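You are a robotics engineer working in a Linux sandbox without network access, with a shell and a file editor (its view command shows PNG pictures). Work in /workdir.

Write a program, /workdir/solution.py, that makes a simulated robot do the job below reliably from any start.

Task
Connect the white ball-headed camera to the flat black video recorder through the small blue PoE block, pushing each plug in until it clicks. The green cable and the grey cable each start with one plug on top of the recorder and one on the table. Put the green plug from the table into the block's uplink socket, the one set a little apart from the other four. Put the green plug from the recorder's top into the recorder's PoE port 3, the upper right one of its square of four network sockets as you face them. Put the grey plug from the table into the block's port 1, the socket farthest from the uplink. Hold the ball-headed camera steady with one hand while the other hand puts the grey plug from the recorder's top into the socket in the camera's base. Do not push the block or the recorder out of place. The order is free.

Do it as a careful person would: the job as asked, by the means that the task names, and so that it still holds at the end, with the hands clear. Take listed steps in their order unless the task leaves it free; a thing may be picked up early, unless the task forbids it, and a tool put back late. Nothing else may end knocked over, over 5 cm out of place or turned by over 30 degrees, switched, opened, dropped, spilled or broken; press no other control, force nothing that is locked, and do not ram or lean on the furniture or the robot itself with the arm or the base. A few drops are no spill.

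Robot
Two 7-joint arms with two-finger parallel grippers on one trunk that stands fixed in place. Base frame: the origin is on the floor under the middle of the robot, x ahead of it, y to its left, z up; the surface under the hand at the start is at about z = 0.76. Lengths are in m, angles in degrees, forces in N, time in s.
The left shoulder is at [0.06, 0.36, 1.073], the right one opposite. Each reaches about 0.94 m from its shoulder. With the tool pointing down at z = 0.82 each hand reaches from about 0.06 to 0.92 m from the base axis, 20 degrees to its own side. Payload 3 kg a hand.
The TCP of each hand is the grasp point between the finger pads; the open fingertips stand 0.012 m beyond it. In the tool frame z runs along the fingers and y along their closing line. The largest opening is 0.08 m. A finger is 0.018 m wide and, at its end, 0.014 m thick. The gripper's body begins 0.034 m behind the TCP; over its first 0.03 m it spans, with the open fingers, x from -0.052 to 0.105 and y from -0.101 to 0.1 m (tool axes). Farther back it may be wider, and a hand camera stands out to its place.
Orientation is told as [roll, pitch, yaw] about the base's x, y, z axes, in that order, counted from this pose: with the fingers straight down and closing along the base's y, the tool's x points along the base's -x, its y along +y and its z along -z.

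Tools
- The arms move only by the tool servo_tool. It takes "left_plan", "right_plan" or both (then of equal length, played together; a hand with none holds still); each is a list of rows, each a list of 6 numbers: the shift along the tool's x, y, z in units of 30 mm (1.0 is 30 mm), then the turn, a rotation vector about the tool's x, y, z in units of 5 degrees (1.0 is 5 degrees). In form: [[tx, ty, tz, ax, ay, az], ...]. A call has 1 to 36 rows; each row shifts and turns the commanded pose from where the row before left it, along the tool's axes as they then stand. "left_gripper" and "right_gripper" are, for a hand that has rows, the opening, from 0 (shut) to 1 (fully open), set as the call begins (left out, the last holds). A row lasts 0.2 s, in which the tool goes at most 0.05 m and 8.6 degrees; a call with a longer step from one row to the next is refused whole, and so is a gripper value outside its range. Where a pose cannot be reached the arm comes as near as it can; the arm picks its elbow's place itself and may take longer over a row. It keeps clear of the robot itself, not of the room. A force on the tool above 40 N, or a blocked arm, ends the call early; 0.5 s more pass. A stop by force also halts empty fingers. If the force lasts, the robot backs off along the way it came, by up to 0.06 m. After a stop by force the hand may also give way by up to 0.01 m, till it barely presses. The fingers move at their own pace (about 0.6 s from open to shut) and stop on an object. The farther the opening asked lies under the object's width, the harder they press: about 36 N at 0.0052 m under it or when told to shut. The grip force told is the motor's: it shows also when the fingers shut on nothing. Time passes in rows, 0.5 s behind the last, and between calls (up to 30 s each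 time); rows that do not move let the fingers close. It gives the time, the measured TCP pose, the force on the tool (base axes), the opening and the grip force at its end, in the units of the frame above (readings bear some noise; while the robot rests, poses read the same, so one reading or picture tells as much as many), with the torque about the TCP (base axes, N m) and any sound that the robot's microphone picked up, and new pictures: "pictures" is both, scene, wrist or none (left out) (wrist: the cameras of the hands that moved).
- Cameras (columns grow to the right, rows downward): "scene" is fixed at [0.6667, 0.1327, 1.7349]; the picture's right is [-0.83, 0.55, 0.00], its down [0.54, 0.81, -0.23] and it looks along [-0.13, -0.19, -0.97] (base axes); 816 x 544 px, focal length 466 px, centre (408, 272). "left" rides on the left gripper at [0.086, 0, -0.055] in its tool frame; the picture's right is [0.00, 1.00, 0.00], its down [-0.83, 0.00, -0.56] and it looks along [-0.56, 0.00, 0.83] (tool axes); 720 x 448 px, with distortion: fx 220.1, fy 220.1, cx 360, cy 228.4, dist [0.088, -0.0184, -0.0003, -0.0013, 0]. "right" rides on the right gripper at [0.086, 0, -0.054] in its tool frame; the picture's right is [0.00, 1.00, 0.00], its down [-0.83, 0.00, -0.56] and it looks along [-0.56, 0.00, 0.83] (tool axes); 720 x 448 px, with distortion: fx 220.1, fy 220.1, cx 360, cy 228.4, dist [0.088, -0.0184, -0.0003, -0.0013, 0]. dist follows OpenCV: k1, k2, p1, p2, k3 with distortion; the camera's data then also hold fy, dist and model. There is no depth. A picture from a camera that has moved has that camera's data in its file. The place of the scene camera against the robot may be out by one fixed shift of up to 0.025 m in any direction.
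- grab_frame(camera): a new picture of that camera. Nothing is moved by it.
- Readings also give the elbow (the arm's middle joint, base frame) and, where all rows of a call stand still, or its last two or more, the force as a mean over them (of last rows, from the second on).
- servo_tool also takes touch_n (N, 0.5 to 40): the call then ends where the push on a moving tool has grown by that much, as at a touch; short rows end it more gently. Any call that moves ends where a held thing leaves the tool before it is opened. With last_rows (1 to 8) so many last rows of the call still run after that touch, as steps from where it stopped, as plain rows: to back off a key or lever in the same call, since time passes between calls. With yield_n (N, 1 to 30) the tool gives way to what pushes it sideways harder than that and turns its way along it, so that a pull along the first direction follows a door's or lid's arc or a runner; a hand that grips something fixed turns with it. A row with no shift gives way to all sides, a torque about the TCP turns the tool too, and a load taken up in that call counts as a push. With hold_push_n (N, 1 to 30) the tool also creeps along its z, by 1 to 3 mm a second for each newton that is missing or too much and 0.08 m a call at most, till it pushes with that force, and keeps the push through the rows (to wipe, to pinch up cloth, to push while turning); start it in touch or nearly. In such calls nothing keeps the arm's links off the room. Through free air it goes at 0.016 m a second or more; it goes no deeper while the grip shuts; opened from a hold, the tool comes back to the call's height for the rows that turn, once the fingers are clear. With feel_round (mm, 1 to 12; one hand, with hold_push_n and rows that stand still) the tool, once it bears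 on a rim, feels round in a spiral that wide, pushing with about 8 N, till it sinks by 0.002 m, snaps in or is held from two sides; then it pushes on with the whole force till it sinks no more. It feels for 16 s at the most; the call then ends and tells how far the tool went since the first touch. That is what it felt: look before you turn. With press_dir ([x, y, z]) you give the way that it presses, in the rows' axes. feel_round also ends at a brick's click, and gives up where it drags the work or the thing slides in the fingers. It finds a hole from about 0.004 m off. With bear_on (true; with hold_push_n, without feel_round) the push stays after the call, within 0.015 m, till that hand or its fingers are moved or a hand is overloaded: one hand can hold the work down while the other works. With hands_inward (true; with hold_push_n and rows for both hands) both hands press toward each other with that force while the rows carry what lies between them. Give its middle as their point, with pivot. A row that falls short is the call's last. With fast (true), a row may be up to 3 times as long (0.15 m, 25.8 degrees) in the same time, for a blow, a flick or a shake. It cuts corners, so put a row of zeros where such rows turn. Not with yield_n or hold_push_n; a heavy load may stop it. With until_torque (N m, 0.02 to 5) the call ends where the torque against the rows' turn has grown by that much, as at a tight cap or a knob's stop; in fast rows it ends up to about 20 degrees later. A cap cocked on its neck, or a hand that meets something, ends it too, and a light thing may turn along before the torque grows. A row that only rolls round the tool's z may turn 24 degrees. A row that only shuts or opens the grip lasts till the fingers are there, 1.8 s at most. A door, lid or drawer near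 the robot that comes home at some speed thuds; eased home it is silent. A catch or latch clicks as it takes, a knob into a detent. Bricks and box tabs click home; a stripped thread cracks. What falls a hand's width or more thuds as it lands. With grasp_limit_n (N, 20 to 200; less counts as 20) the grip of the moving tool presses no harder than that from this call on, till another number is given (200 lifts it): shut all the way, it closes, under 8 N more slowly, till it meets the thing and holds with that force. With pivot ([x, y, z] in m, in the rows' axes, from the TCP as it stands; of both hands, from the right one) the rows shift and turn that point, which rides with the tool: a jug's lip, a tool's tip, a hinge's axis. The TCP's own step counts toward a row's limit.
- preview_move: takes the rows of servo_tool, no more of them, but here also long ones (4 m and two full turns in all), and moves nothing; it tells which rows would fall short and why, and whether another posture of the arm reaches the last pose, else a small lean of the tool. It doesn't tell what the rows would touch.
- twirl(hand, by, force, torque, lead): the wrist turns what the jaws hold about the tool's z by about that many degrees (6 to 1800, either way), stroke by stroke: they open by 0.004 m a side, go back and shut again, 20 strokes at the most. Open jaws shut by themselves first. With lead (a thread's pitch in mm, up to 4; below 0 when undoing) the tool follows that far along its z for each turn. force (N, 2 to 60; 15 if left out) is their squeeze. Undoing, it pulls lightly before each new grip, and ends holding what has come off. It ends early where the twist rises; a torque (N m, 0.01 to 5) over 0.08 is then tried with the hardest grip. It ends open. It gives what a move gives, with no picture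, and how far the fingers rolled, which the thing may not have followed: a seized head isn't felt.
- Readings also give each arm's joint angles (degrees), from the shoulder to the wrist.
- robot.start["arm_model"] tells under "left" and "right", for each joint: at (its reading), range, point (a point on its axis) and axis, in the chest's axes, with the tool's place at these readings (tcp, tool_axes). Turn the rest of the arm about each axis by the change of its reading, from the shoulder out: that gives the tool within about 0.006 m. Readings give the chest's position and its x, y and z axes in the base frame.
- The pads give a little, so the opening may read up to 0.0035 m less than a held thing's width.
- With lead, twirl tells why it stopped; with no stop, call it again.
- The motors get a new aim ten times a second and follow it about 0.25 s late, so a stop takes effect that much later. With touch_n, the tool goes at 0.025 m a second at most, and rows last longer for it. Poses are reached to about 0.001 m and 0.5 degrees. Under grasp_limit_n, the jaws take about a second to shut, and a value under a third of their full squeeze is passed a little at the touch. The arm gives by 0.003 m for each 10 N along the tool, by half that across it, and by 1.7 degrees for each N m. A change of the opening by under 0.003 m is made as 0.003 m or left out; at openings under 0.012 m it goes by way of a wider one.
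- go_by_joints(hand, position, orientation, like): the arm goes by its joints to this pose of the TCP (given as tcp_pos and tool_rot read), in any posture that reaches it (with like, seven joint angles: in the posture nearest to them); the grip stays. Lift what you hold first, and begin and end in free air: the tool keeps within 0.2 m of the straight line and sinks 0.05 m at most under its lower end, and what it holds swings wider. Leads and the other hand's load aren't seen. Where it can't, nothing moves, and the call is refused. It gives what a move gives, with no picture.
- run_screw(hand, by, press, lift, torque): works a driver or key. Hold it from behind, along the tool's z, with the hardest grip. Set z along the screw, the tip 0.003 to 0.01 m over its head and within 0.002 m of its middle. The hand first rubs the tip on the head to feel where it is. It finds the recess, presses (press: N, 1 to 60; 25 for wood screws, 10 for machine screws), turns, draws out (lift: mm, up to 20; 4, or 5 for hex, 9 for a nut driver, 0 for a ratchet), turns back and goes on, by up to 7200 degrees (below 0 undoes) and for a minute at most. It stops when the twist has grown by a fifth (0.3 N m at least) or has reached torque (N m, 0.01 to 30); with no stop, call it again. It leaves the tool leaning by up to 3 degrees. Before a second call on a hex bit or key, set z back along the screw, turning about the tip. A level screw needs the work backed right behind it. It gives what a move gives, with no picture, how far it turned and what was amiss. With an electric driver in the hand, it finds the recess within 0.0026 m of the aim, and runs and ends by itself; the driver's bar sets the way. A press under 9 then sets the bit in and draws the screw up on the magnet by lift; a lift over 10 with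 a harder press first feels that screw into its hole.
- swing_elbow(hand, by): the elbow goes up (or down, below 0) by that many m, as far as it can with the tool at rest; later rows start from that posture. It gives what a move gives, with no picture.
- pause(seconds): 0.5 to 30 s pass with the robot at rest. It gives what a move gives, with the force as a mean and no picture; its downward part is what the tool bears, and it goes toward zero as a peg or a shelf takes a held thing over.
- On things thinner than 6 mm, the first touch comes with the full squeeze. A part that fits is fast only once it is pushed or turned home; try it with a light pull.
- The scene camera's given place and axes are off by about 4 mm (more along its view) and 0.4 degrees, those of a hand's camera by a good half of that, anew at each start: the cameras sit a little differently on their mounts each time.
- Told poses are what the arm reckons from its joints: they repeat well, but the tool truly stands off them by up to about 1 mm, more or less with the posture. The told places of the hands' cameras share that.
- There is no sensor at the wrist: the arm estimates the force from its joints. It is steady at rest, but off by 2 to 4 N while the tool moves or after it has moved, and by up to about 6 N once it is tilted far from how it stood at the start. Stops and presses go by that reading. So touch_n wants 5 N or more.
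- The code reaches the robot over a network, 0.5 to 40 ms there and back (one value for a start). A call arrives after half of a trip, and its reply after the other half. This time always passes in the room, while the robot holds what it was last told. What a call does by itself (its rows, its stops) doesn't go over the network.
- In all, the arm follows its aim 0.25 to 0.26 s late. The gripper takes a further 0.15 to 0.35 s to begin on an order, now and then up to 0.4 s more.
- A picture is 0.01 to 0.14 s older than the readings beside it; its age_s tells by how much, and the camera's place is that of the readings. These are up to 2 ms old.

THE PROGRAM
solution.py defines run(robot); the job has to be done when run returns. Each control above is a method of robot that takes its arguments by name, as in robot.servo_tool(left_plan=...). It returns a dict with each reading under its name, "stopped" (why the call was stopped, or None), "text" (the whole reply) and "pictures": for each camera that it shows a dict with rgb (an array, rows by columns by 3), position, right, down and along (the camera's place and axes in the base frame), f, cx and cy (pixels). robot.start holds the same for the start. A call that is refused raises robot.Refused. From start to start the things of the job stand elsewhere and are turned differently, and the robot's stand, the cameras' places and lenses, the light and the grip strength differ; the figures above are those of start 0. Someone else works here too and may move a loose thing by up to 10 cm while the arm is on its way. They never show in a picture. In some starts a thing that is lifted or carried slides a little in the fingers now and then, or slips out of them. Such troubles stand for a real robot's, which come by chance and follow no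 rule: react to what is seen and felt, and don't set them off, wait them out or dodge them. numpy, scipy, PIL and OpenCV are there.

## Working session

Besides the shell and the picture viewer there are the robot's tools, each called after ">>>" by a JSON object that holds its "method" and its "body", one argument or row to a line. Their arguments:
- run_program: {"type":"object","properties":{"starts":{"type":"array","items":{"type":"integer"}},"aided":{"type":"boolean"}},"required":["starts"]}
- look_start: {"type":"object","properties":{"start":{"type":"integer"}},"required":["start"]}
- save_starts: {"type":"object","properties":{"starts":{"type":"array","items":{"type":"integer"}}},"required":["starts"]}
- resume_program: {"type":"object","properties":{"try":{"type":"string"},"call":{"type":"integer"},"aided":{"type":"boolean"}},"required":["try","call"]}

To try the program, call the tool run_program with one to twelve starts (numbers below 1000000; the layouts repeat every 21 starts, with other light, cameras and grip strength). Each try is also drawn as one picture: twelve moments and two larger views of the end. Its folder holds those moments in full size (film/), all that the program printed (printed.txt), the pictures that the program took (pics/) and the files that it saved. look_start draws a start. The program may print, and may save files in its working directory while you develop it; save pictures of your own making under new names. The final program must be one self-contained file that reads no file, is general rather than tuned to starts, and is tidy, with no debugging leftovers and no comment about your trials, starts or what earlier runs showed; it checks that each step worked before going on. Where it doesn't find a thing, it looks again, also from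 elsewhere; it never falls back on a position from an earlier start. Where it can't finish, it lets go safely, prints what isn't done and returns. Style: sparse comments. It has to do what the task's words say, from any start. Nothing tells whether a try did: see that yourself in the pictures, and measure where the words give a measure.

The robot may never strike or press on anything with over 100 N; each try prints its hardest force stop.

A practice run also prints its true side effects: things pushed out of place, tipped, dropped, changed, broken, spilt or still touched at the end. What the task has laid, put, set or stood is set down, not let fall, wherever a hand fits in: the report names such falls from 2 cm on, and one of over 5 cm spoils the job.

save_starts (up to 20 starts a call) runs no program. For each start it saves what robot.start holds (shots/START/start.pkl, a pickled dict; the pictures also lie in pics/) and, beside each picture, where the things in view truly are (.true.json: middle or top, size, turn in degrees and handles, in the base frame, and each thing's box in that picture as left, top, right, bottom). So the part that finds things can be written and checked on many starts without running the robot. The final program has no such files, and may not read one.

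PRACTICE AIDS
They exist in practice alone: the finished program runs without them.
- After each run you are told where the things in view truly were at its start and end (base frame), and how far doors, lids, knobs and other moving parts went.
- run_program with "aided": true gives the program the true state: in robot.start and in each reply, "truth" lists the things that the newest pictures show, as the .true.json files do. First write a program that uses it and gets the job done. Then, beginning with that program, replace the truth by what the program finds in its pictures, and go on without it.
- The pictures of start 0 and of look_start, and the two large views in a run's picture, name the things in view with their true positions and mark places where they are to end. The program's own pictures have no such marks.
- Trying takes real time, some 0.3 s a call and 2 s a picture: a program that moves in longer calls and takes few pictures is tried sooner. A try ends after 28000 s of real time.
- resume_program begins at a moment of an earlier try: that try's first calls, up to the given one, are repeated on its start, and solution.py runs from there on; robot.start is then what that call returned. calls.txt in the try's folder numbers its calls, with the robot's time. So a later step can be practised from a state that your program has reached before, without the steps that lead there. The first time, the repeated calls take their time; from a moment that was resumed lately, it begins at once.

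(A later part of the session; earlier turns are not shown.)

```bash
cd /workdir; cat dev/p7_task.py
```

```text
# ---------------------------------------------------------------- the job

SEATED = 13.0
RIDE_HEIGHT = -1.2
LEANS = range(-10, 30)
MOST_SLANT = 7.5
TRIES = 8
AJAR = 0.35
SURE = 0.77
SURVEYS = ((0.62, 0.21, 1.0, SURE), (0.70, 0.15, 0.98, 0.74), (0.55, 0.32, 1.0, 0.7), (0.72, 0.33, 0.95, 0.62))
OFFSETS = ((0, 0), (0, 0.3), (0, 0), (0.5, 0.2), (-0.5, 0.2), (0, -0.5))


def grip_on_boot(lean):
    """The hand's pose in the plug's frame: fingertips just off the table and clear of the socket."""
    s, c = np.sin(np.radians(lean)), np.cos(np.radians(lean))
    return tool(np.array([4.5 - 12 * s - 9 * c, 0, -3.5 + 12 * c + 9 * abs(s)]) * MM, 0, lean)


def leans_in_reach(arm, *plugs, leans=LEANS):
    return [lean for lean in leans if all(arm.reaches(plug @ grip_on_boot(lean)) for plug in plugs)]


def before(socket, gap, y=0.0, z=0.0):
    """The pose of a plug whose nose is gap mm short of the socket's mouth."""
    return shifted(socket, -(gap + NOSE) * MM, y * MM, (z + RIDE_HEIGHT) * MM)


def depth_in(socket, plug):
    return place(inv(socket) @ plug, NOSE * MM * EX)[0] / MM


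class Link:
    """One plug and the socket that it belongs in."""

    def __init__(self, words, colour, on_recorder, device, where):
        self.words, self.colour, self.on_recorder, self.device, self.where = words, colour, on_recorder, device, where
        self.plug, self.origin, self.grip, self.done = None, None, None, False

    def socket(self):
        return self.device.socket(self.where)

    def depth(self, arm):
        return depth_in(self.socket(), arm.at() @ arm.held)

    def least_lean(self, arm):
        """The least lean at which this hand can push the plug home, if there is one."""
        ends = before(self.socket(), 2 - SEATED), before(self.socket(), 25)
        return min(leans_in_reach(arm, *ends, leans=range(self.device.least_lean, 34)), default=None)

    def best_lean(self, arm):
        return max(self.device.best_lean, arm.least_lean + 4)


class Job:
    def __init__(self, robot):
        self.rig = Rig(robot)
        self.left, self.right = self.arms = [Arm(self.rig, hand) for hand in HANDS]
        self.block, self.recorder, self.turret = self.devices = Block(), Recorder(), Turret()
        self.links = [
            Link("the green plug from the table in the block's uplink", "green", False, self.block, UPLINK),
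            Link("the grey plug from the table in the block's port 1", "grey", False, self.block, BLOCK_PORT_1),
            Link("the green plug from the recorder in its port 3", "green", True, self.recorder, RECORDER_PORT_3),
            Link("the grey plug from the recorder in the camera", "grey", True, self.turret, TURRET_SOCKET)]
        self.doubted = []

    def other(self, arm):
        return self.left if arm is self.right else self.right

    def survey(self, link):
        """Looks from above, from further places if need be, till the plug and its socket are found."""
        for x, y, z, least in SURVEYS:
            for arm in self.arms:
                arm.travel(tool((x, y * arm.side, z), 0, -8), 0.95, grip=1, rest=2)
            views = [arm.look() for arm in self.arms]
            found = [device for device in self.devices if device.find(views)]
            if all(device.pose is not None for device in self.devices):
                if link in self.match(find_plugs(views, self.recorder), {link: least}) and link.device in found:
                    return
        raise Trouble("the plug or its socket was not found")

    def doubts(self, T):
        return sum(apart(T, doubt) < 0.02 for doubt in self.doubted)

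    def merit(self, link, T, score):
        if not any(leans_in_reach(arm, T) for arm in self.arms):
            return 0.0
        score += 0.08 * (link.colour == "green") - 0.06 * self.doubts(T)
        return score * (self.recorder.under(T) == link.on_recorder) if link.plug is None else score - 0.3 * apart(T, link.plug)

    def match(self, plugs, least):
        """Shares the plugs out among the open links, by colour and by where each was last seen."""
        offers = [(self.merit(link, T, score), link, T) for link in self.links for T, score, colour in plugs
                  if colour == link.colour and not link.done]
        taken = {link: link.plug for link in self.links if link.done}
        for merit, link, T in sorted(offers, key=lambda offer: -offer[0]):
            alone = all(np.linalg.norm((T - U)[:2, 3]) > 0.025 for U in taken.values())
            if merit > least.get(link, SURE) and link not in taken and alone:
                link.plug = taken[link] = T
        return taken

    def rise(self, T, parts=Arm.UNDERSIDE, margin=15):
        """How far a hand must rise from this pose to be clear of the things."""
        return max(device.overlap(place(T, parts), margin) for device in self.devices)

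    def choose_arm(self, link):
        socket = link.socket()
        arms = sorted(self.arms, key=lambda arm: np.linalg.norm(socket[:3, 3] - arm.shoulder))
        if link.device is self.turret:
            arms = [self.left if -160 < heading(socket) < -40 else self.right]
        for arm in arms:
            if link.least_lean(arm) is not None and leans_in_reach(arm, link.plug):
                arm.least_lean = link.least_lean(arm)
                return arm
        raise Trouble("no hand reaches both the plug and its socket")

    def crowding(self, plug, lean, opening=AJAR, margin=2):
        """By how many mm the hand that grips this plug would reach into the things."""
        return self.rise(plug @ grip_on_boot(lean), Arm.hull(opening), margin) / MM

    def choose_lean(self, arm, link, plug, pitch=0.0):
        """The lean that keeps the hand off the things and best suits the socket, for a plug that lies so pitched."""
        wish = link.best_lean(arm) + pitch
        return min(leans_in_reach(arm, plug), default=wish, key=lambda lean: abs(lean - wish) + 20 * self.crowding(plug, lean))

    def find_room(self, arm, link, places):
        """The first of these places where the hand fits in, with its lean and its opening."""
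        for T, opening in places:
            lean = self.choose_lean(arm, link, T)
            if self.crowding(T, lean, opening) < 3 and arm.reaches(T @ grip_on_boot(lean)):
                return T, lean, opening
        return None

    def come_down(self, arm, T, lean, opening):
        over = raised(T @ grip_on_boot(lean), 0.045)
        high = raised(over, self.rise(over))
        arm.move(at_least(arm.aim, high[2, 3]), at_least(high, arm.aim[2, 3]), raised(over, -0.028), pace=0.025, grip=opening, rest=2)

    def draw_out(self, arm, link):
        """Takes a hemmed-in plug by its cord and draws it over the table to where the hand has room."""
        arm.travel(link.plug @ tool((-0.07, 0, 0.17), 0, -8), 0.9, rest=2)
        view = arm.look()
        room = self.find_room(arm, link, [(raised(T, 0.002), 0.45) for T in trace_cord(link.plug, view)[2:]])
        if room is None:
            raise Trouble("there is no room for the hand at the plug or its cord")
        cord, lean, opening = room
        lifted = raised(cord, 0.018) @ grip_on_boot(lean)

        def drawback(pull):
            plug = pose(pull) @ link.plug
            blocked = max(self.rise(pose(share * pull) @ lifted, Arm.hull(0.3), 5) for share in (0.2, 0.4, 0.6, 0.8, 1))
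            hemmed = self.crowding(plug, link.best_lean(arm), margin=30) * MM
            litter = np.ptp(green_light(view, place(plug, patch(24, 10, 0))))
            against_cord = max(-pull @ cord[:3, 0], 0)
            return (np.linalg.norm(pull) + 0.5 * against_cord + 0.01 * litter + 10 * hemmed + 100 * blocked
                    + (not arm.reaches(pose(pull) @ lifted)))
        pull = pose(min((pose(yaw=way)[:3, 0] * length for way in range(0, 360, 15) for length in np.arange(0.04, 0.22, 0.02)), key=drawback))
        log("draw", show(cord), lean, show(pull), round(drawback(pull[:3, 3]), 3))  #DEV
        self.come_down(arm, cord, lean, opening)
        arm.go(cord @ grip_on_boot(lean), pace=0.005, touch_n=12)
        arm.fingers(0)
        if not 0.002 < arm.width() < 0.007:
            raise Trouble("the fingers did not close on the cord")
        arm.go(lifted, pull @ lifted, pace=0.01, touch_n=10)
        link.plug = arm.aim @ inv(lifted) @ link.plug
        arm.go(raised(arm.aim, -0.015), pace=0.005, touch_n=8)

    def pick(self, arm, link):
        above = [link.plug @ tool((x, 0, 0.06)) for x in (0.05, 0.03, 0.01)]
        above = next(filter(arm.reaches, above), raised(link.plug @ grip_on_boot(self.choose_lean(arm, link, link.plug)), 0.05))
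        arm.travel(raised(above, self.rise(above)), 0.9, grip=0.6, rest=2)
        plug, score, colour = fit_plug(link.plug, [arm.look()], 12, 25)
        log("pick", show(plug), round(score, 2), colour)  #DEV
        if colour != link.colour or score < 0.68 - 0.07 * self.doubts(link.plug):
            self.doubted.append(link.plug)
            raise Trouble("the plug is not where it seemed to be")
        link.plug = plug
        if link.origin is None:
            link.origin = plug
        room = self.find_room(arm, link, [(plug @ nudges((0, 0, 0, 0, 0, twist), Arm.GRIP_POINT)[0], AJAR + abs(twist) / 120)
                                          for twist in (0, -10, 10, -20, 20)])
        if room is None:
            self.draw_out(arm, link)
            raise Trouble("the plug was hemmed in and had to be drawn out by its cord")
        link.plug, lean, opening = room
        log("room", round(turn_between(plug, link.plug)), lean, round(self.crowding(link.plug, lean), 1))  #DEV
        self.come_down(arm, link.plug, lean, opening)
        self.grasp(arm, link, lean)
        pitch = lean - arm.lean_on_plug()
        better = self.choose_lean(arm, link, link.plug, pitch)
        if (arm.slant() > -3 or pitch < -3) and abs(better - lean) > 2:
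            arm.held = None
            arm.fingers(AJAR)
            self.grasp(arm, link, better)
        self.check_grip(arm)
        if self.crowding(plug, link.best_lean(arm), margin=30) < 1:
            link.origin = plug

    def grasp(self, arm, link, lean):
        log("grasp", lean)  #DEV
        link.grip = grip_on_boot(lean)
        arm.move(link.plug @ link.grip, pace=0.005, touch_n=12, rest=1)
        arm.fingers(0)
        if not 0.0105 < arm.width() < 0.0165:
            raise Trouble("the fingers did not close on the plug's boot")
        arm.held = inv(arm.at()) @ shifted(link.plug, y=place(inv(link.plug), arm.at()[:3, 3])[1])
        arm.look_at_plug(arm.look())

    def carry(self, arm, plug):
        """Takes the held plug to this pose, as low as the things on the way allow."""
        goal = arm.holding(plug)
        height = max(T[2, 3] + self.rise(T) for T in [arm.aim] + arm.between(arm.aim, goal, 0.02))
        arm.move(at_least(arm.aim, height), at_least(goal, height), goal, pace=0.025, rest=1)

    def hold_turret(self, arm):
        """Takes the ball from the side away from the socket, the wrist tilted out of the other arm's way."""
        def grip(lean):
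            ways = [self.turret.pose @ tool((0, 0, TurretShape.BALL_HEIGHT * MM), 180, lean, roll) for roll in (15, -15)]
            return shifted(min(ways, key=lambda T: T[:3, 2] @ (arm.shoulder - T[:3, 3])), x=0.004, z=-0.007)
        lean = next((lean for lean in range(20, 6, -2) if arm.reaches(shifted(grip(lean), z=-0.09))), 6)
        arm.travel(self.beside_turret(arm, grip(lean)), 0.95, grip=1)
        arm.steadies = True
        arm.move(shifted(grip(lean), z=-0.09), shifted(grip(lean), z=-0.065), rest=2)
        view = arm.look()
        guess, _ = search(self.turret.body, self.turret.pose, [view], 1.0, x=(12, 1.5), y=(12, 1.5))
        T, share = fit(self.turret.body, guess, [view], (3, 3, 0.5, 0, 0, 1))
        log("hold", show(T), round(share, 2), lean)  #DEV
        if share < 0.45:
            raise Trouble("the camera is no longer where it was")
        self.turret.pose = T
        arm.move(shifted(grip(lean), z=-0.04), pace=0.02)
        arm.move(grip(lean), pace=0.008, touch_n=12, rest=1)
        arm.fingers(0)
        if not 0.064 < arm.width() < 0.076:
            raise Trouble("the fingers did not close on the camera's ball")

    def beside_turret(self, arm, T):
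        return pose(0.22 * arm.side * EY + 0.03 * self.turret.pose[:3, 0]) @ at_least(T, 0.93)

    def line_up(self, arm, link):
        """Measures the socket from both sides of the held plug, then past the plug's nose."""
        views, seen = [], False
        for y in (-25, 25):
            arm.go(arm.holding(before(link.socket(), 22, y, 38)), pace=0.015, rest=2)
            views.append(arm.look())
            seen |= arm.look_at_plug(views[-1])
        if not link.device.track(views, link.where, 14, 8):
            raise Trouble(f"the {link.device.name} is no longer where it was")
        arm.least_lean = link.least_lean(arm) or arm.least_lean
        self.check_grip(arm)
        arm.move(arm.holding(before(link.socket(), 12, 0, 1)), pace=0.015, rest=2)
        view = arm.look()
        if not (arm.look_at_plug(view, 0.42) or seen):
            raise Trouble("the plug is not to be made out in the fingers")
        link.device.track(views + [view], link.where, 2, 0)
        link.device.centre(view, link.where)
        self.check_grip(arm)

    def check_grip(self, arm):
        tips = place(inv(arm.held), corners((-9, 0, 12), (9, 0, 12))) / MM
        log("grip", arm.least_lean, round(arm.slant(), 1), round(tips[:, 0].max(), 1), round(tips[:, 2].min(), 1))  #DEV
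        clear = tips[:, 0].max() < NOSE - SEATED - 1.5 and -6.3 < tips[:, 2].min() < 0
        if not (clear and arm.width() < 0.0138 and arm.slant() < MOST_SLANT and arm.lean_on_plug() < LEANS[-1] + 3):
            raise Trouble("the plug sits badly in the fingers")

    def press(self, arm, link, y, z, steps):
        """Pushes the plug on to each depth, as long as it gets at least so far in; tells whether it clicked.

        A light thing is also pressed to the table a little, so that it does not slide ahead of the plug."""
        socket, clicks, shoved = link.socket(), self.rig.clicks, 0.0
        for depth, least in steps:
            aim = depth + shoved * (depth > 8)
            arm.go(arm.holding(before(socket, -aim, y, z - link.device.press * (depth > 8))), pace=0.003, rest=2)
            link.device.pushed(arm, link.where)
            gone = depth_in(socket, arm.at() @ arm.held)
            shoved = max(gone - link.depth(arm), 0)
            log("PUSH", depth, "nose", place(inv(socket) @ arm.at() @ arm.held, NOSE * MM * EX) / MM, "reached", round(link.depth(arm), 1), "lag", round(aim - gone, 1), "shoved", round(shoved, 1), "F", socket[:3, :3].T @ arm.force(), self.rig.clicks - clicks)  #DEV
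            if self.rig.clicks > clicks or link.depth(arm) < least or aim - gone > min(1.5 + depth / 8, 4) or shoved > 8:
                break
        return self.rig.clicks > clicks

    def ease(self, arm, link):
        """Loosens the grip for a moment, so that a wedged plug squares up in the socket; tells whether it clicked."""
        clicks, depth = self.rig.clicks, link.depth(arm)
        arm.fingers(0.23)
        arm.fingers(0)
        arm.held = inv(arm.at()) @ before(link.socket(), -depth)
        log("EASE", round(depth, 1), self.rig.clicks - clicks)  #DEV
        return self.rig.clicks > clicks

    def holds_fast(self, arm, link):
        """Tries the plug with a light pull."""
        arm.go(arm.holding(before(link.socket(), 7 - SEATED)), pace=0.003, touch_n=10)
        link.device.pushed(arm, link.where)
        log("PULL", round(link.depth(arm), 1))  #DEV
        return link.depth(arm) > SEATED - 2.5

    def push_home(self, arm, link, y, z):
        """Slants the nose down into the mouth and pushes it along the socket's floor; tells whether it latched."""
        arm.move(arm.holding(before(link.socket(), 3, y, z + 1.7)), pace=0.008, rest=1)
        if self.press(arm, link, y, z, ((4, 1.5), (8, 4.5), (14, 7), (15, 8), (16, 8))):
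            return True
        if link.depth(arm) > 8:
            if self.ease(arm, link) or self.press(arm, link, 0, 0, ((14, 8), (16, 8), (17, 8))) or self.holds_fast(arm, link):
                return True
        arm.move(arm.holding(before(link.socket(), 12, y, z)), pace=0.005, touch_n=12)
        return False

    def connect(self, link):
        self.survey(link)
        arm = self.choose_arm(link)
        log("connect", link.words, arm.hand, self.choose_lean(arm, link, link.plug))  #DEV
        self.other(arm).park()
        self.pick(arm, link)
        self.carry(arm, before(link.socket(), 30, 0, 38))
        if link.device is self.turret:
            self.hold_turret(self.other(arm))
        home = None
        for y, z in OFFSETS:
            self.line_up(arm, link)
            home = link.socket() if home is None else home
            if self.push_home(arm, link, y, z):
                break
        else:
            raise Trouble("the plug did not go in")
        link.done = True
        if apart(home, link.socket()) > 0.005:
            arm.go(arm.holding(before(home, -SEATED)), pace=0.003, touch_n=12)
        link.plug = arm.at() @ arm.held

    def let_go(self, link):
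        """Frees and parks both hands; a plug that is not in its socket is laid back where it first lay."""
        for arm in sorted(self.arms, key=lambda arm: not arm.steadies):
            with contextlib.suppress(Trouble):
                if arm.held is not None and not link.done:
                    self.lay_back(arm, link)
            arm.held = None
            with contextlib.suppress(Trouble):
                self.withdraw(arm)
            arm.steadies = False
            arm.park()

    def lay_back(self, arm, link):
        link.plug = arm.at() @ arm.held
        if not arm.empty():
            arm.held, arm.least_lean = inv(link.grip), LEANS[0]
            self.carry(arm, raised(link.origin, 0.025))
            arm.go(arm.holding(raised(link.origin, 0.002)), pace=0.004, touch_n=6)
            link.plug = link.origin

    def withdraw(self, arm):
        if arm.steadies:
            arm.fingers(1)
            arm.go(shifted(arm.aim, z=-0.06), pace=0.02)
            arm.go(self.beside_turret(arm, arm.aim))
        elif arm.aim[2, 3] < 0.9:
            arm.fingers(0.3)
            arm.go(raised(arm.aim, 0.05), pace=0.02)

    def run(self):
        for link in self.links * TRIES:
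            if not link.done:
                try:
                    self.connect(link)
                except Trouble as trouble:
                    print(f"Trouble with {link.words}: {trouble}.")
                    log("TROUBLE", trouble)  #DEV
                self.let_go(link)
        for arm in self.arms:
            arm.park()
        for link in self.links:
            if not link.done:
                print("NOT done:", link.words)


def run(robot):
    Job(robot).run()
```

```bash
cd /workdir; cat dev/p6_arm.py; head -40 runs/028_start109/log.txt | cut -c1-220
```

```text
# ---------------------------------------------------------------- the arms

class Trouble(Exception):
    """A step did not work."""


class Rig:
    """The robot and its latest readings."""

    def __init__(self, robot):
        self.robot, self.reading, self.clicks = robot, robot.start, 0

    def servo(self, **arguments):
        try:
            self.reading = self.robot.servo_tool(**arguments)
        except self.robot.Refused as refusal:
            raise Trouble(f"a move was refused: {refusal}")
        self.clicks += "snap" in str(self.reading.get("heard", ""))
        return not self.reading["stopped"]


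class Arm:
    FLANGE, WRIST_OFFSET, REACH = 0.207, 0.088, 0.712
    GRIP_POINT = (-4, 0, 0)
    BODY = np.array([(x, y, -34) for x in (-52, -10, 35) for y in range(-100, 101, 25)]
                    + [(x, y, -38) for x in (70, 105) for y in (-22, 22)]) * MM
    UNDERSIDE = np.vstack([BODY, np.array([(x, y, 12) for x in (-25, 9) for y in (-30, 0, 30)]) * MM])

    def __init__(self, rig, hand):
        self.rig, self.hand = rig, hand
        self.side = 1 if hand == "left" else -1
        self.shoulder = np.add(rig.reading["chest position"], rig.reading["arm_model"][hand]["point"][0])
        self.eye = Eye(rig.reading["pictures"][hand], self.at(), self.width())
        self.aim = self.at()
        self.held, self.least_lean, self.steadies = None, 0, False

    @classmethod
    def hull(cls, opening):
        """Points on the body and on the outside of the fingers, short of the tips that skim the surface."""
        h = 40 * opening
        fingers = [(x, side * y, z) for x in (-9, 9) for side in (-1, 1) for y, z in ((h + 14, 6), (h + 26, -19))]
        return np.vstack([cls.BODY, np.array(fingers) * MM])

    def at(self):
        roll, pitch, yaw = self.rig.reading[self.hand + "_tool_rot"]
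        return tool(self.rig.reading[self.hand + "_tcp_pos"], yaw, -pitch, roll)

    def width(self):
        return self.rig.reading[self.hand + "_width"]

    def empty(self):
        return self.width() < 0.009

    def force(self):
        return np.array(self.rig.reading[self.hand + "_force"])

    def reaches(self, T):
        way = place(T, -self.FLANGE * EZ) - self.shoulder
        along = way @ T[:3, 2]
        return np.hypot(along, np.sqrt(way @ way - along ** 2) - self.WRIST_OFFSET) < self.REACH

    def stance(self, T):
        """Place, yaw, lean and roll, with the yaw counted the way round that the wrist can turn."""
        yaw, lean, roll = angles(T @ tool())
        middle = -60 * self.side
        return np.r_[T[:3, 3], middle + wrap(yaw - middle), lean, roll]

    def between(self, start, goal, pace):
        a, b = self.stance(start), self.stance(goal)
        count = int(1.6 * max(apart(start, goal) / pace, np.linalg.norm((b - a)[3:]) / 8)) + 1
        eased = (1 - np.cos(np.linspace(0, np.pi, count + 1)[1:])) / 2
        return [tool(v[:3], *v[3:]) for v in a + eased[:, None] * (b - a)]

    def row(self, goal):
        """The servo counts in tenths of a millimetre, so the aim is kept in such steps too."""
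        step = inv(self.aim) @ goal
        shift, turn = step[:3, 3].round(4), Rotation.from_matrix(step[:3, :3]).as_rotvec(degrees=True).round(1)
        step[:3, 3], step[:3, :3] = shift, Rotation.from_rotvec(turn, degrees=True).as_matrix()
        self.aim = self.aim @ step
        return np.r_[shift / 0.03, turn / 5].tolist()

    def go(self, *goals, pace=0.045, grip=None, rest=0, **options):
        """Moves through the poses and tells whether the hand arrived."""
        path = (self.aim,) + goals
        rows = [self.row(T) for A, B in zip(path, path[1:]) for T in self.between(A, B, pace)] + [[0.0] * 6] * rest
        if grip is not None:
            options[self.hand + "_gripper"] = grip
        ran = all(self.rig.servo(**{self.hand + "_plan": rows[i:i + 36]}, **options) for i in range(0, len(rows), 36))
        arrived = ran and apart(self.at(), self.aim) < 0.008 and turn_between(self.at(), self.aim) < 3
        log("go", self.hand, self.rig.reading["t"], self.stance(path[-1]) * [1e3, 1e3, 1e3, 1, 1, 1], "err", (self.at() - path[-1])[:3, 3] / MM, round(turn_between(self.at(), self.aim), 1), "F", self.force(), self.width(), self.rig.reading[self.hand + "_grasp_force"], self.rig.reading["stopped"] or "", self.rig.reading.get("heard", ""), "" if arrived else "SHORT", [l for l in self.rig.reading["text"].splitlines() if not l.startswith(("t:", "left", "right", "chest", "heard"))] or "")  #DEV
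        if not arrived:
            self.aim = self.at()
        if self.held is not None and self.empty():
            raise Trouble("the plug slipped out of the fingers")
        return arrived

    def move(self, *goals, **options):
        """Moves through free air; where the hand comes to rest corrects the reckoning of its aim."""
        if not self.go(*goals, **options):
            raise Trouble(f"the {self.hand} hand was stopped on its way")
        if options.get("rest") and "touch_n" not in options and np.linalg.norm(self.force()) < 6:
            miss = inv(self.aim) @ self.at()
            turn = Rotation.from_matrix(miss[:3, :3]).as_rotvec()
            miss[:3, 3] *= 1.0 if np.linalg.norm(miss[:3, 3]) > 0.0015 else 0.3
            miss[:3, :3] = Rotation.from_rotvec(turn * (1.0 if np.linalg.norm(turn) > 0.02 else 0.2)).as_matrix()
            self.aim = self.aim @ miss

    def travel(self, goal, height, **options):
        self.move(at_least(self.aim, height), at_least(goal, height), goal, **options)

    def fingers(self, opening):
        self.go(grip=opening, rest=4)

    def park(self):
        with contextlib.suppress(Trouble):
            self.travel(tool((0.45, 0.42 * self.side, 1.0)), 0.95)

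    def lean_on_plug(self):
        return angles(inv(self.held) @ tool())[1]

    def slant(self):
        """How far the held plug's nose has to point up for the hand to keep its least lean."""
        return self.least_lean - self.lean_on_plug()

    def holding(self, plug):
        """The hand's pose that puts the held plug's nose where it is at this pose."""
        return plug @ nudges((0, 0, 0, 0, max(self.slant(), 0), 0), NOSE * EX)[0] @ inv(self.held)

    def look(self):
        picture = self.rig.robot.grab_frame(camera=self.hand)
        dump(self, picture)  #DEV
        return self.eye.view(picture["pictures"][self.hand], self.at(), self.width())

    def look_at_plug(self, view, least=0.5):
        """Measures how the plug sits in the fingers; tells whether it was made out."""
        was, pivot, fits = view.hand @ self.held, self.GRIP_POINT, []
        for pitch in range(-30, 31, 4):
            guess, score = search(RIBBED_PLUG, was @ nudges((0, 0, 0, 0, pitch, 0), pivot)[0], [view], 0.6, pivot,
                                  y=(0.5, 0.5), z=(6, 0.25), pitch=(2, 0.5))
            T, share = fit(PLUG_FRONT, guess, [view], (0, 0.4, 0.5, 0, 2, 0.3), pivot, (1.5, 1.25))
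            fits.append((score + 0.2 * share - 0.002 * turn_between(guess, was) - 8 * apart(guess, was), share, T))
        score, share, T = max(fits, key=lambda found: found[0])
        log("held", show(inv(was) @ T), "nose", place(inv(was) @ T, NOSE * MM * EX) / MM - NOSE * EX, round(score, 2), round(share, 2))  #DEV
        seen = score > least and share > 0.6
        if seen:
            self.held = inv(view.hand) @ T
        self.hide_plug(view)
        return seen

    def hide_plug(self, view):
        for low, high in PLUG_BOXES:
            view.cover(place(view.hand @ self.held, corners(low, high)))


go left 2.2 [ 620. 210. 1000. 0. -8. 0.] err [-0.2 0.4 0.2] 0.2 F [ 0.6 0.7 -1. ] 0.0799 0.0    
go right 4.6 [ 620. -210. 1000. 0. -8. 0.] err [-0.4 0.1 0.2] 0.3 F [-0.8 -1.2 1.1] 0.0799 0.2    
PIC 1 left 
PIC 2 right 
find PoE block [973.92 250.66 758.76 -0.03 -0. -0. ] 0.85
find recorder [ 907.2 -273.85 760.12 34.58 -0. -0. ] 0.54
find camera [719.54 18.69 760.5 -0.24 -0. -0. ] 0.83
plug green [820.76 179.16 764.93 0.85 -0. -0. ] 0.9
plug grey [789.4 288.27 764.94 -2.21 -0. 0. ] 0.9
plug grey [ 769.14 -181.16 811.91 -1.47 -0. -0. ] 0.9
plug green [ 791.98 -306.87 811.97 33.37 -0. -0. ] 0.84
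connect the green plug from the table in the block's uplink left 29
go right 13.1 [ 450. -420. 1000. 0. -0. 0.] err [ 0.2 0. -0.2] 0.1 F [-0.6 1.2 0.6] 0.0799 0.1    
go left 17.0 [830.76 179.31 824.93 0.85 -0. -0. ] err [-0.56 -0.01 0.17] 0.2 F [-0.2 -2.2 0. ] 0.0481 0.0    
PIC 3 left [('second green plug', [820, 180, 765], 0, 91)]
pick [819.73 179.84 765.31 0.13 -0. -0. ] 0.89 green
room 0 29 0.0
go left 20.5 [810.54 179.82 793.67 0.13 29. -0. ] err [-0.44 -0.22 0.03] 0.3 F [ 0.8 -1.4 -1.1] 0.0281 0.2    
grasp 29
go left 22.4 [810.54 179.82 776.67 0.13 29. -0. ] err [ 0.16 -0.12 -0.17] 0.3 F [ 0.9 -1.8 -0.8] 0.0281 0.1    
go left 24.1 [810.57 179.84 776.63 0.14 29.01 -0. ] err [ 0.03 -0.04 -0.23] 0.4 F [ 1.1 -1.4 -0.6] 0.0124 30.9    
PIC 4 left [('second green plug', [820, 180, 765], 0, 91)]
held [ 0. 0.01 0.1 0.01 1.71 -0. ] nose [-0.01 0.01 0.78] 0.51 0.67
grip 27 -0.3 4.7 -3.5
go left 26.9 [872.6 207.71 821.21 0.02 27.29 -0.4 ] err [ 0.1 -0.11 -0.31] 0.1 F [ 0.1 -1.8 -1.4] 0.0124 30.5    
go left 28.4 [880.58 182.71 821.21 0.02 27.29 -0.4 ] err [-0.38 0.09 0.29] 0.1 F [ 0.3 -0.8 -1. ] 0.0124 31.0    
PIC 5 left [('second green plug', [890, 183, 810], 0, 90), ('poe block uplink port', [943, 209, 774], 0, 90), ('first blue plug', [925, 150, 765], 180, 90)]
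held [-0.21 1.05 1.55 0.12 9.71 -0.02] nose [-0.53 1.09 5.34] 0.36 0.73
go left 30.8 [880.61 232.71 821.21 0.02 27.29 -0.4 ] err [ 0.29 -0.11 -0.01] 0.1 F [ 0.6 -3.4 -1. ] 0.0124 31.2    
PIC 6 left [('second green plug', [890, 232, 810], 0, 90), ('poe block uplink port', [943, 209, 774], 0, 90)]
held [-0.11 0.01 3.45 0. 4.52 -0. ] nose [-0.18 0.02 5.22] 0.3 0.45
track PoE block [934.22 208.62 773.68 -0.18 -0. -0.06] 0.88 2
grip 27 -0.3 4.7 -3.5
go left 33.2 [890.93 208.76 784.73 -0.1 27.28 -0.46] err [ 0.17 -0.06 -0.03] 0.2 F [ 1.6 -1.3 -2.4] 0.0124 30.9    
PIC 7 left [('second green plug', [901, 209, 773], 0, 90), ('poe block uplink port', [943, 209, 774], 0, 90), ('first blue plug', [925, 150, 765], 180, 90)]
held [ 0. -0.19 0.04 -0.06 2.28 0. ] nose [-0.02 -0.21 0.94] 0.57 0.59
TROUBLE the plug is not to be made out in the fingers
go left 35.9 [810.54 179.82 801.67 0.13 29. -0. ] err [-0.24 0.28 0.33] 0.3 F [ 0.2 -1.6 -1.9] 0.0124 31.0    
go left 38.5 [810.54 179.82 778.67 0.13 29. -0. ] err [0.06 0.28 0.03] 0.3 F [ 1. -2.4 -0.3] 0.0124 30.6    
go left 40.2 [810.49 179.79 778.67 0.16 29. -0.06] err [0.11 0.31 0.03] 0.3 F [ 0.8 -2.5 -0.2] 0.0245 0.1    
```

```bash
cd /workdir; cat dev/p1_geom.py dev/p2_edges.py dev/p3_hand.py
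```

```text
"""Wires a turret camera to a video recorder through a PoE block.

Things are found in the hand cameras' pictures by fitting edge models of their shapes. A pose is a
4x4 matrix; a thing's x axis is the way a plug goes in, its z axis is up. Models are in millimetres.
"""
import contextlib
import itertools

import cv2
import numpy as np
from scipy.spatial.transform import Rotation

MM = 0.001
EX, EY, EZ = np.eye(3)
DOWN = np.diag([-1.0, 1.0, -1.0])
HANDS = ("left", "right")


# ---------------------------------------------------------------- poses

def pose(p=(0, 0, 0), yaw=0.0, pitch=0.0, roll=0.0):
    """Pitch raises the x axis."""
    T = np.eye(4)
    T[:3, :3] = Rotation.from_euler("xyz", [roll, -pitch, yaw], degrees=True).as_matrix()
    T[:3, 3] = p
    return T


def tool(p=(0, 0, 0), yaw=0.0, lean=0.0, roll=0.0):
    """Fingers down, leaning forward by lean."""
    T = pose(p, yaw, lean, roll)
    T[:3, :3] = T[:3, :3] @ DOWN
    return T


def shifted(T, x=0.0, y=0.0, z=0.0):
    return T @ pose((x, y, z))


def raised(T, z):
    return pose((0, 0, z)) @ T


def at_least(T, z):
    return raised(T, max(z - T[2, 3], 0.0))


def angles(T):
    """Yaw, pitch and roll as pose() takes them."""
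    roll, pitch, yaw = Rotation.from_matrix(T[:3, :3]).as_euler("xyz", degrees=True)
    return yaw, -pitch, roll


def heading(T):
    return np.degrees(np.arctan2(T[1, 0], T[0, 0]))


def wrap(angle):
    return (angle + 180.0) % 360.0 - 180.0


def inv(T):
    return np.linalg.inv(T)


def place(T, points):
    return points @ T[:3, :3].T + T[:3, 3]


def apart(A, B):
    return float(np.linalg.norm(A[:3, 3] - B[:3, 3]))


def turn_between(A, B):
    return float(np.degrees(Rotation.from_matrix(A[:3, :3].T @ B[:3, :3]).magnitude()))


def nudges(q, pivot=(0, 0, 0)):
    """Poses from rows of (x, y, z in mm, roll, pitch, yaw in degrees), turning about pivot (mm)."""
    q = np.atleast_2d(q)
    T = np.tile(np.eye(4), (len(q), 1, 1))
    T[:, :3, :3] = Rotation.from_euler("xyz", q[:, 3:] * [1, -1, 1], degrees=True).as_matrix()
    T[:, :3, 3] = (q[:, :3] + pivot - T[:, :3, :3] @ pivot) * MM
    return T


# ---------------------------------------------------------------- pictures and edge fitting

class View:
    """A picture with the pose of its camera (axes: right, down, along)."""

    def __init__(self, picture, camera=None):
        self.camera = self.told_camera(picture) if camera is None else camera
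        self.rgb = np.asarray(picture["rgb"], np.float32)
        self.focal = np.array([picture["f"], picture.get("fy", picture["f"])])
        self.centre = np.array([picture["cx"], picture["cy"]])
        self.dist = np.asarray(picture.get("dist", np.zeros(5)), float)
        self.grey = cv2.GaussianBlur(self.rgb @ np.float32([0.3, 0.55, 0.15]), (0, 0), 0.6)
        self.free = np.ones(self.grey.shape, np.float32)
        self.slopes = {}

    @staticmethod
    def told_camera(picture):
        u, _, v = np.linalg.svd(np.array([picture[k] for k in ("right", "down", "along")], float).T)
        camera = pose(picture["position"])
        camera[:3, :3] = u @ v
        return camera

    def project(self, points):
        q = (points - self.camera[:3, 3]) @ self.camera[:3, :3]
        depth = np.maximum(q[..., 2], 1e-3)
        x, y = q[..., 0] / depth, q[..., 1] / depth
        r = np.minimum(x * x + y * y, 4.0)
        k1, k2, p1, p2 = self.dist[:4]
        gain = 1 + r * (k1 + r * k2)
        u = x * gain + 2 * p1 * x * y + p2 * (r + 2 * x * x)
        v = y * gain + 2 * p2 * x * y + p1 * (r + 2 * y * y)
        return np.clip(np.stack([u, v], -1) * self.focal + self.centre, -5000, 5000)

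    def cover(self, points):
        """Marks what lies behind the hull of these points as not seen."""
        hull = cv2.convexHull(np.round(self.project(points)).astype(np.int32))
        cv2.fillConvexPoly(self.free, hull, 0.0)

    def slope(self, blur):
        """The brightness gradient, squashed to a length below one."""
        if blur not in self.slopes:
            image = cv2.GaussianBlur(np.sqrt(self.grey + 10), (0, 0), blur)
            g = np.dstack([cv2.Sobel(image, -1, 1, 0), cv2.Sobel(image, -1, 0, 1)]) / 8
            self.slopes[blur] = g / (np.linalg.norm(g, axis=2, keepdims=True) + 0.25 / (0.5 + blur))
        return self.slopes[blur]


def sample(image, uv, how=cv2.INTER_LINEAR):
    flat = uv.reshape(-1, 2).astype(np.float32)
    padded = np.zeros(((len(flat) // 1024 + 1) * 1024, 2), np.float32)
    padded[:len(flat)] = flat
    values = cv2.remap(image, padded.reshape(-1, 1024, 2), None, how)
    return values.reshape(len(padded), -1)[:len(flat)].reshape(uv.shape[:-1] + image.shape[2:])


def edge(a, b, bright, pieces=1):
    """Rows of (start, end, way to the brighter side) along a straight edge."""
    ends = np.linspace(np.array(a, float), np.array(b, float), pieces + 1)
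    return [(p, q, np.array(bright, float)) for p, q in zip(ends, ends[1:])]


def mirrored(edges):
    return edges + [tuple(v * [1, -1, 1] for v in e) for e in edges]


def corners(low, high):
    return np.array(list(itertools.product(*zip(low, high))), float) * MM


class Model:
    """Edges that are taken to be in sight."""

    def __init__(self, edges):
        self.edges = np.array(edges) * MM
        self.size = len(edges)

    def seen(self, T, view):
        return self.edges


class Solid(Model):
    """A bright thing of which the outline counts: the creases that a line of sight passes by."""
    margin, depth = 0.3, 40.0

    def holds(self, x, y, z):
        raise NotImplementedError

    def creases(self, eye):
        return self.edges / MM

    def seen(self, T, view):
        eye = place(inv(T), view.camera[:3, 3]) / MM
        edges = self.creases(eye)
        beside = edges[:, :2].mean(1) - self.margin * edges[:, 2]
        rays = (eye - beside) / np.linalg.norm(eye - beside, axis=1, keepdims=True)
        points = beside[:, None] + np.linspace(-self.depth, self.depth, 160)[:, None] * rays[:, None]
        return edges[~self.holds(*np.moveaxis(points, -1, 0)).any(1)] * MM


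def in_picture(edges, T, view):
    """Middles, half spans and bright-side normals, in pixels, of edges at one pose or many."""
    R, p = T[..., :3, :3], T[..., None, :3, 3]
    middle = edges[:, :2].mean(1)
    a, b, c = (view.project(v @ np.swapaxes(R, -1, -2) + p) for v in (edges[:, 0], edges[:, 1], middle + edges[:, 2]))
    middle, half = (a + b) / 2, (b - a) / 2
    normal = half[..., ::-1] * [1, -1] / (np.linalg.norm(half, axis=-1, keepdims=True) + 1e-9)
    return middle, half, normal * np.sign(((c - middle) * normal).sum(-1, keepdims=True))


def agreement(model, poses, views, blur=0.5):
    """For each pose, how well the pictures bear out the model's edges, from -1 to 1."""
    total, count = np.zeros(len(poses)), np.zeros(len(poses))
    for view in views:
        edges = model.seen(poses[len(poses) // 2], view)
        for i in range(0, len(poses), 4000):
            middle, half, normal = in_picture(edges, poses[i:i + 4000], view)
            for along in (-0.5, 0.5):
                uv = middle + along * half
                free = sample(view.free, uv)
                total[i:i + 4000] += (free * (sample(view.slope(blur), uv) * normal).sum(-1)).sum(-1)
                count[i:i + 4000] += free.sum(-1)
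    return total / np.maximum(count, model.size * len(views))


def search(model, T, views, blur=0.5, pivot=(0, 0, 0), **spans):
    """The best pose on a grid around T; spans are x=(reach, step) and so on, in mm and degrees."""
    axes = []
    for name in ("x", "y", "z", "roll", "pitch", "yaw"):
        reach, step = spans.get(name, (0, 1))
        axes.append(np.arange(-round(reach / step), round(reach / step) + 1) * step)
    poses = T @ nudges(np.stack(np.meshgrid(*axes, indexing="ij"), -1).reshape(-1, 6), pivot)
    scores = agreement(model, poses, views, blur)
    return poses[scores.argmax()], scores.max()


def find_edges(edges, T, view, reach):
    """Where each edge truly lies in the picture, with its normal and a weight."""
    middle, half, normal = in_picture(edges, T, view)
    steps = np.arange(-reach - 0.75, reach + 0.76, 0.25)
    uv = (middle[:, None, None] + np.linspace(-0.85, 0.85, 7)[:, None, None] * half[:, None, None]
          + steps[:, None] * normal[:, None, None])
    profile = sample(view.grey, uv, cv2.INTER_CUBIC).mean(1)
    slope, steps = profile[:, 4:] - profile[:, :-4], steps[2:-2]
    inner = slope[:, 1:-1]
    peaks = np.where((inner >= slope[:, :-2]) & (inner >= slope[:, 2:]), inner, 0)
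    peaks = peaks * np.exp(-0.5 * (steps[1:-1] / reach) ** 2)
    k, rows = peaks.argmax(1) + 1, np.arange(len(edges))
    before, top, after = slope[rows, k - 1], slope[rows, k], slope[rows, k + 1]
    offset = steps[k] + 0.125 * np.clip((after - before) / np.maximum(2 * top - before - after, 1e-6), -1, 1)
    contrast = np.maximum(peaks.max(1), 0) / np.sqrt(np.maximum(profile[rows, k + 2], 0) + 20)
    length = 2 * np.linalg.norm(half, axis=1)
    free = sample(view.free, uv[:, ::3, len(steps) // 2 + 2]).min(1) > 0.99
    weight = contrast ** 2 / (contrast ** 2 + 0.5) * np.minimum(length / 6, 1) * free
    return middle + offset[:, None] * normal, normal, weight, free


def fit(model, T, views, slack, pivot=(0, 0, 0), reaches=(2.5, 1.5, 1.25)):
    """Refines a pose. slack: how far it may be off T along each axis (mm, degrees).

    Gives the pose and the share of the visible edges that were found in place."""
    slack = np.maximum(np.array(slack, float), 1e-4)
    q = np.zeros(6)
    probes = np.vstack([np.zeros(6), 0.01 * np.eye(6)])
    for reach in reaches:
        now = T @ nudges(q, pivot)[0]
        sets = [(view, model.seen(now, view)) for view in views]
        found = [find_edges(edges, now, view, reach) for view, edges in sets]
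        target, normal, weight, free = (np.concatenate(part) for part in zip(*found))
        for _ in range(4):
            poses = T @ nudges(q + probes, pivot)
            middle = np.concatenate([in_picture(edges, poses, view)[0] for view, edges in sets], 1)
            miss = ((middle - target) * normal).sum(-1)
            J = (miss[1:] - miss[0]).T / 0.01
            w = weight / (1 + (miss[0] / (0.3 * reach)) ** 2) / 0.25 ** 2
            q = q - np.linalg.solve(J.T @ (w[:, None] * J) + np.diag(slack ** -2), J.T @ (w * miss[0]) + q / slack ** 2)
    good = (np.abs(miss[0]) < 0.8) & (weight > 0.15)
    return T @ nudges(q, pivot)[0], good.sum() / max(free.sum(), model.size / 2)


# ---------------------------------------------------------------- the hand cameras

def finger_model(width):
    h = width / MM / 2
    return Model(mirrored(
        edge((8.7, h + 9.73, -3), (8.7, h + 9.73, 9), EY, 3)
        + edge((8.7, h + 14.76, -3), (8.7, h + 14.76, 9), -EY, 2)
        + edge((8.7, h + 9.5, 10.45), (8.7, h + 13, 10.45), -EZ)
        + edge((-7, h + 8.5, -5.17), (7, h + 8.5, -5.17), EY - EZ, 3)
        + edge((9.5, h + 15.44, -5.5), (9.5, h + 24.91, -19.5), -EY, 3)
        + edge((10, h + 25.96, -22), (10, h + 25.96, -28), -EY)))


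class Eye:
    """A hand camera, its seat on the hand measured from the open fingers in its own picture."""

    def __init__(self, picture, hand_pose, width):
        view, model = View(picture), finger_model(width)
        fits = []
        for depth in range(-12, 13, 6):
            guess = pose(depth * MM * view.camera[:3, 2]) @ hand_pose
            guess, _ = search(model, guess, [view], 1.2, x=(7, 1.4), y=(7, 0.7), z=(7, 0.7))
            T, share = fit(model, guess, [view], (2.5, 2.5, 2.5, 0.3, 0.3, 0.3))
            fits.append((share + agreement(model, T[None], [view], 0.8)[0] - 5 * apart(T, hand_pose), T))
        _, seen = max(fits, key=lambda found: found[0])
        self.seat = inv(seen) @ view.camera

    def view(self, picture, hand, width):
        view = View(picture, hand @ self.seat)
        view.hand = hand
        h = width / MM / 2
        for side in (1, -1):
            tip = corners((-9.5, h - 0.4, -7), (9.5, h + 16, 12.5)) * [1, side, 1]
            arm = corners((-11, h + 8, -7), (11, h + 17, -5)) * [1, side, 1]
            root = corners((-13, h + 5, -36), (13, h + 28, -19)) * [1, side, 1]
            view.cover(place(hand, tip))
            view.cover(place(hand, np.vstack([arm, root])))
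        view.cover(place(hand, corners((-50, -100, -36), (14, 100, -34))))
        links = np.array([(9.5, side * (h + y), z) for side in (1, -1) for y, z in ((12, 0), (12, 4), (16, -12), (18, -15))]) * MM
        view.white = sample(view.rgb, view.project(place(hand, links))).mean(0) + 1
        return view
```

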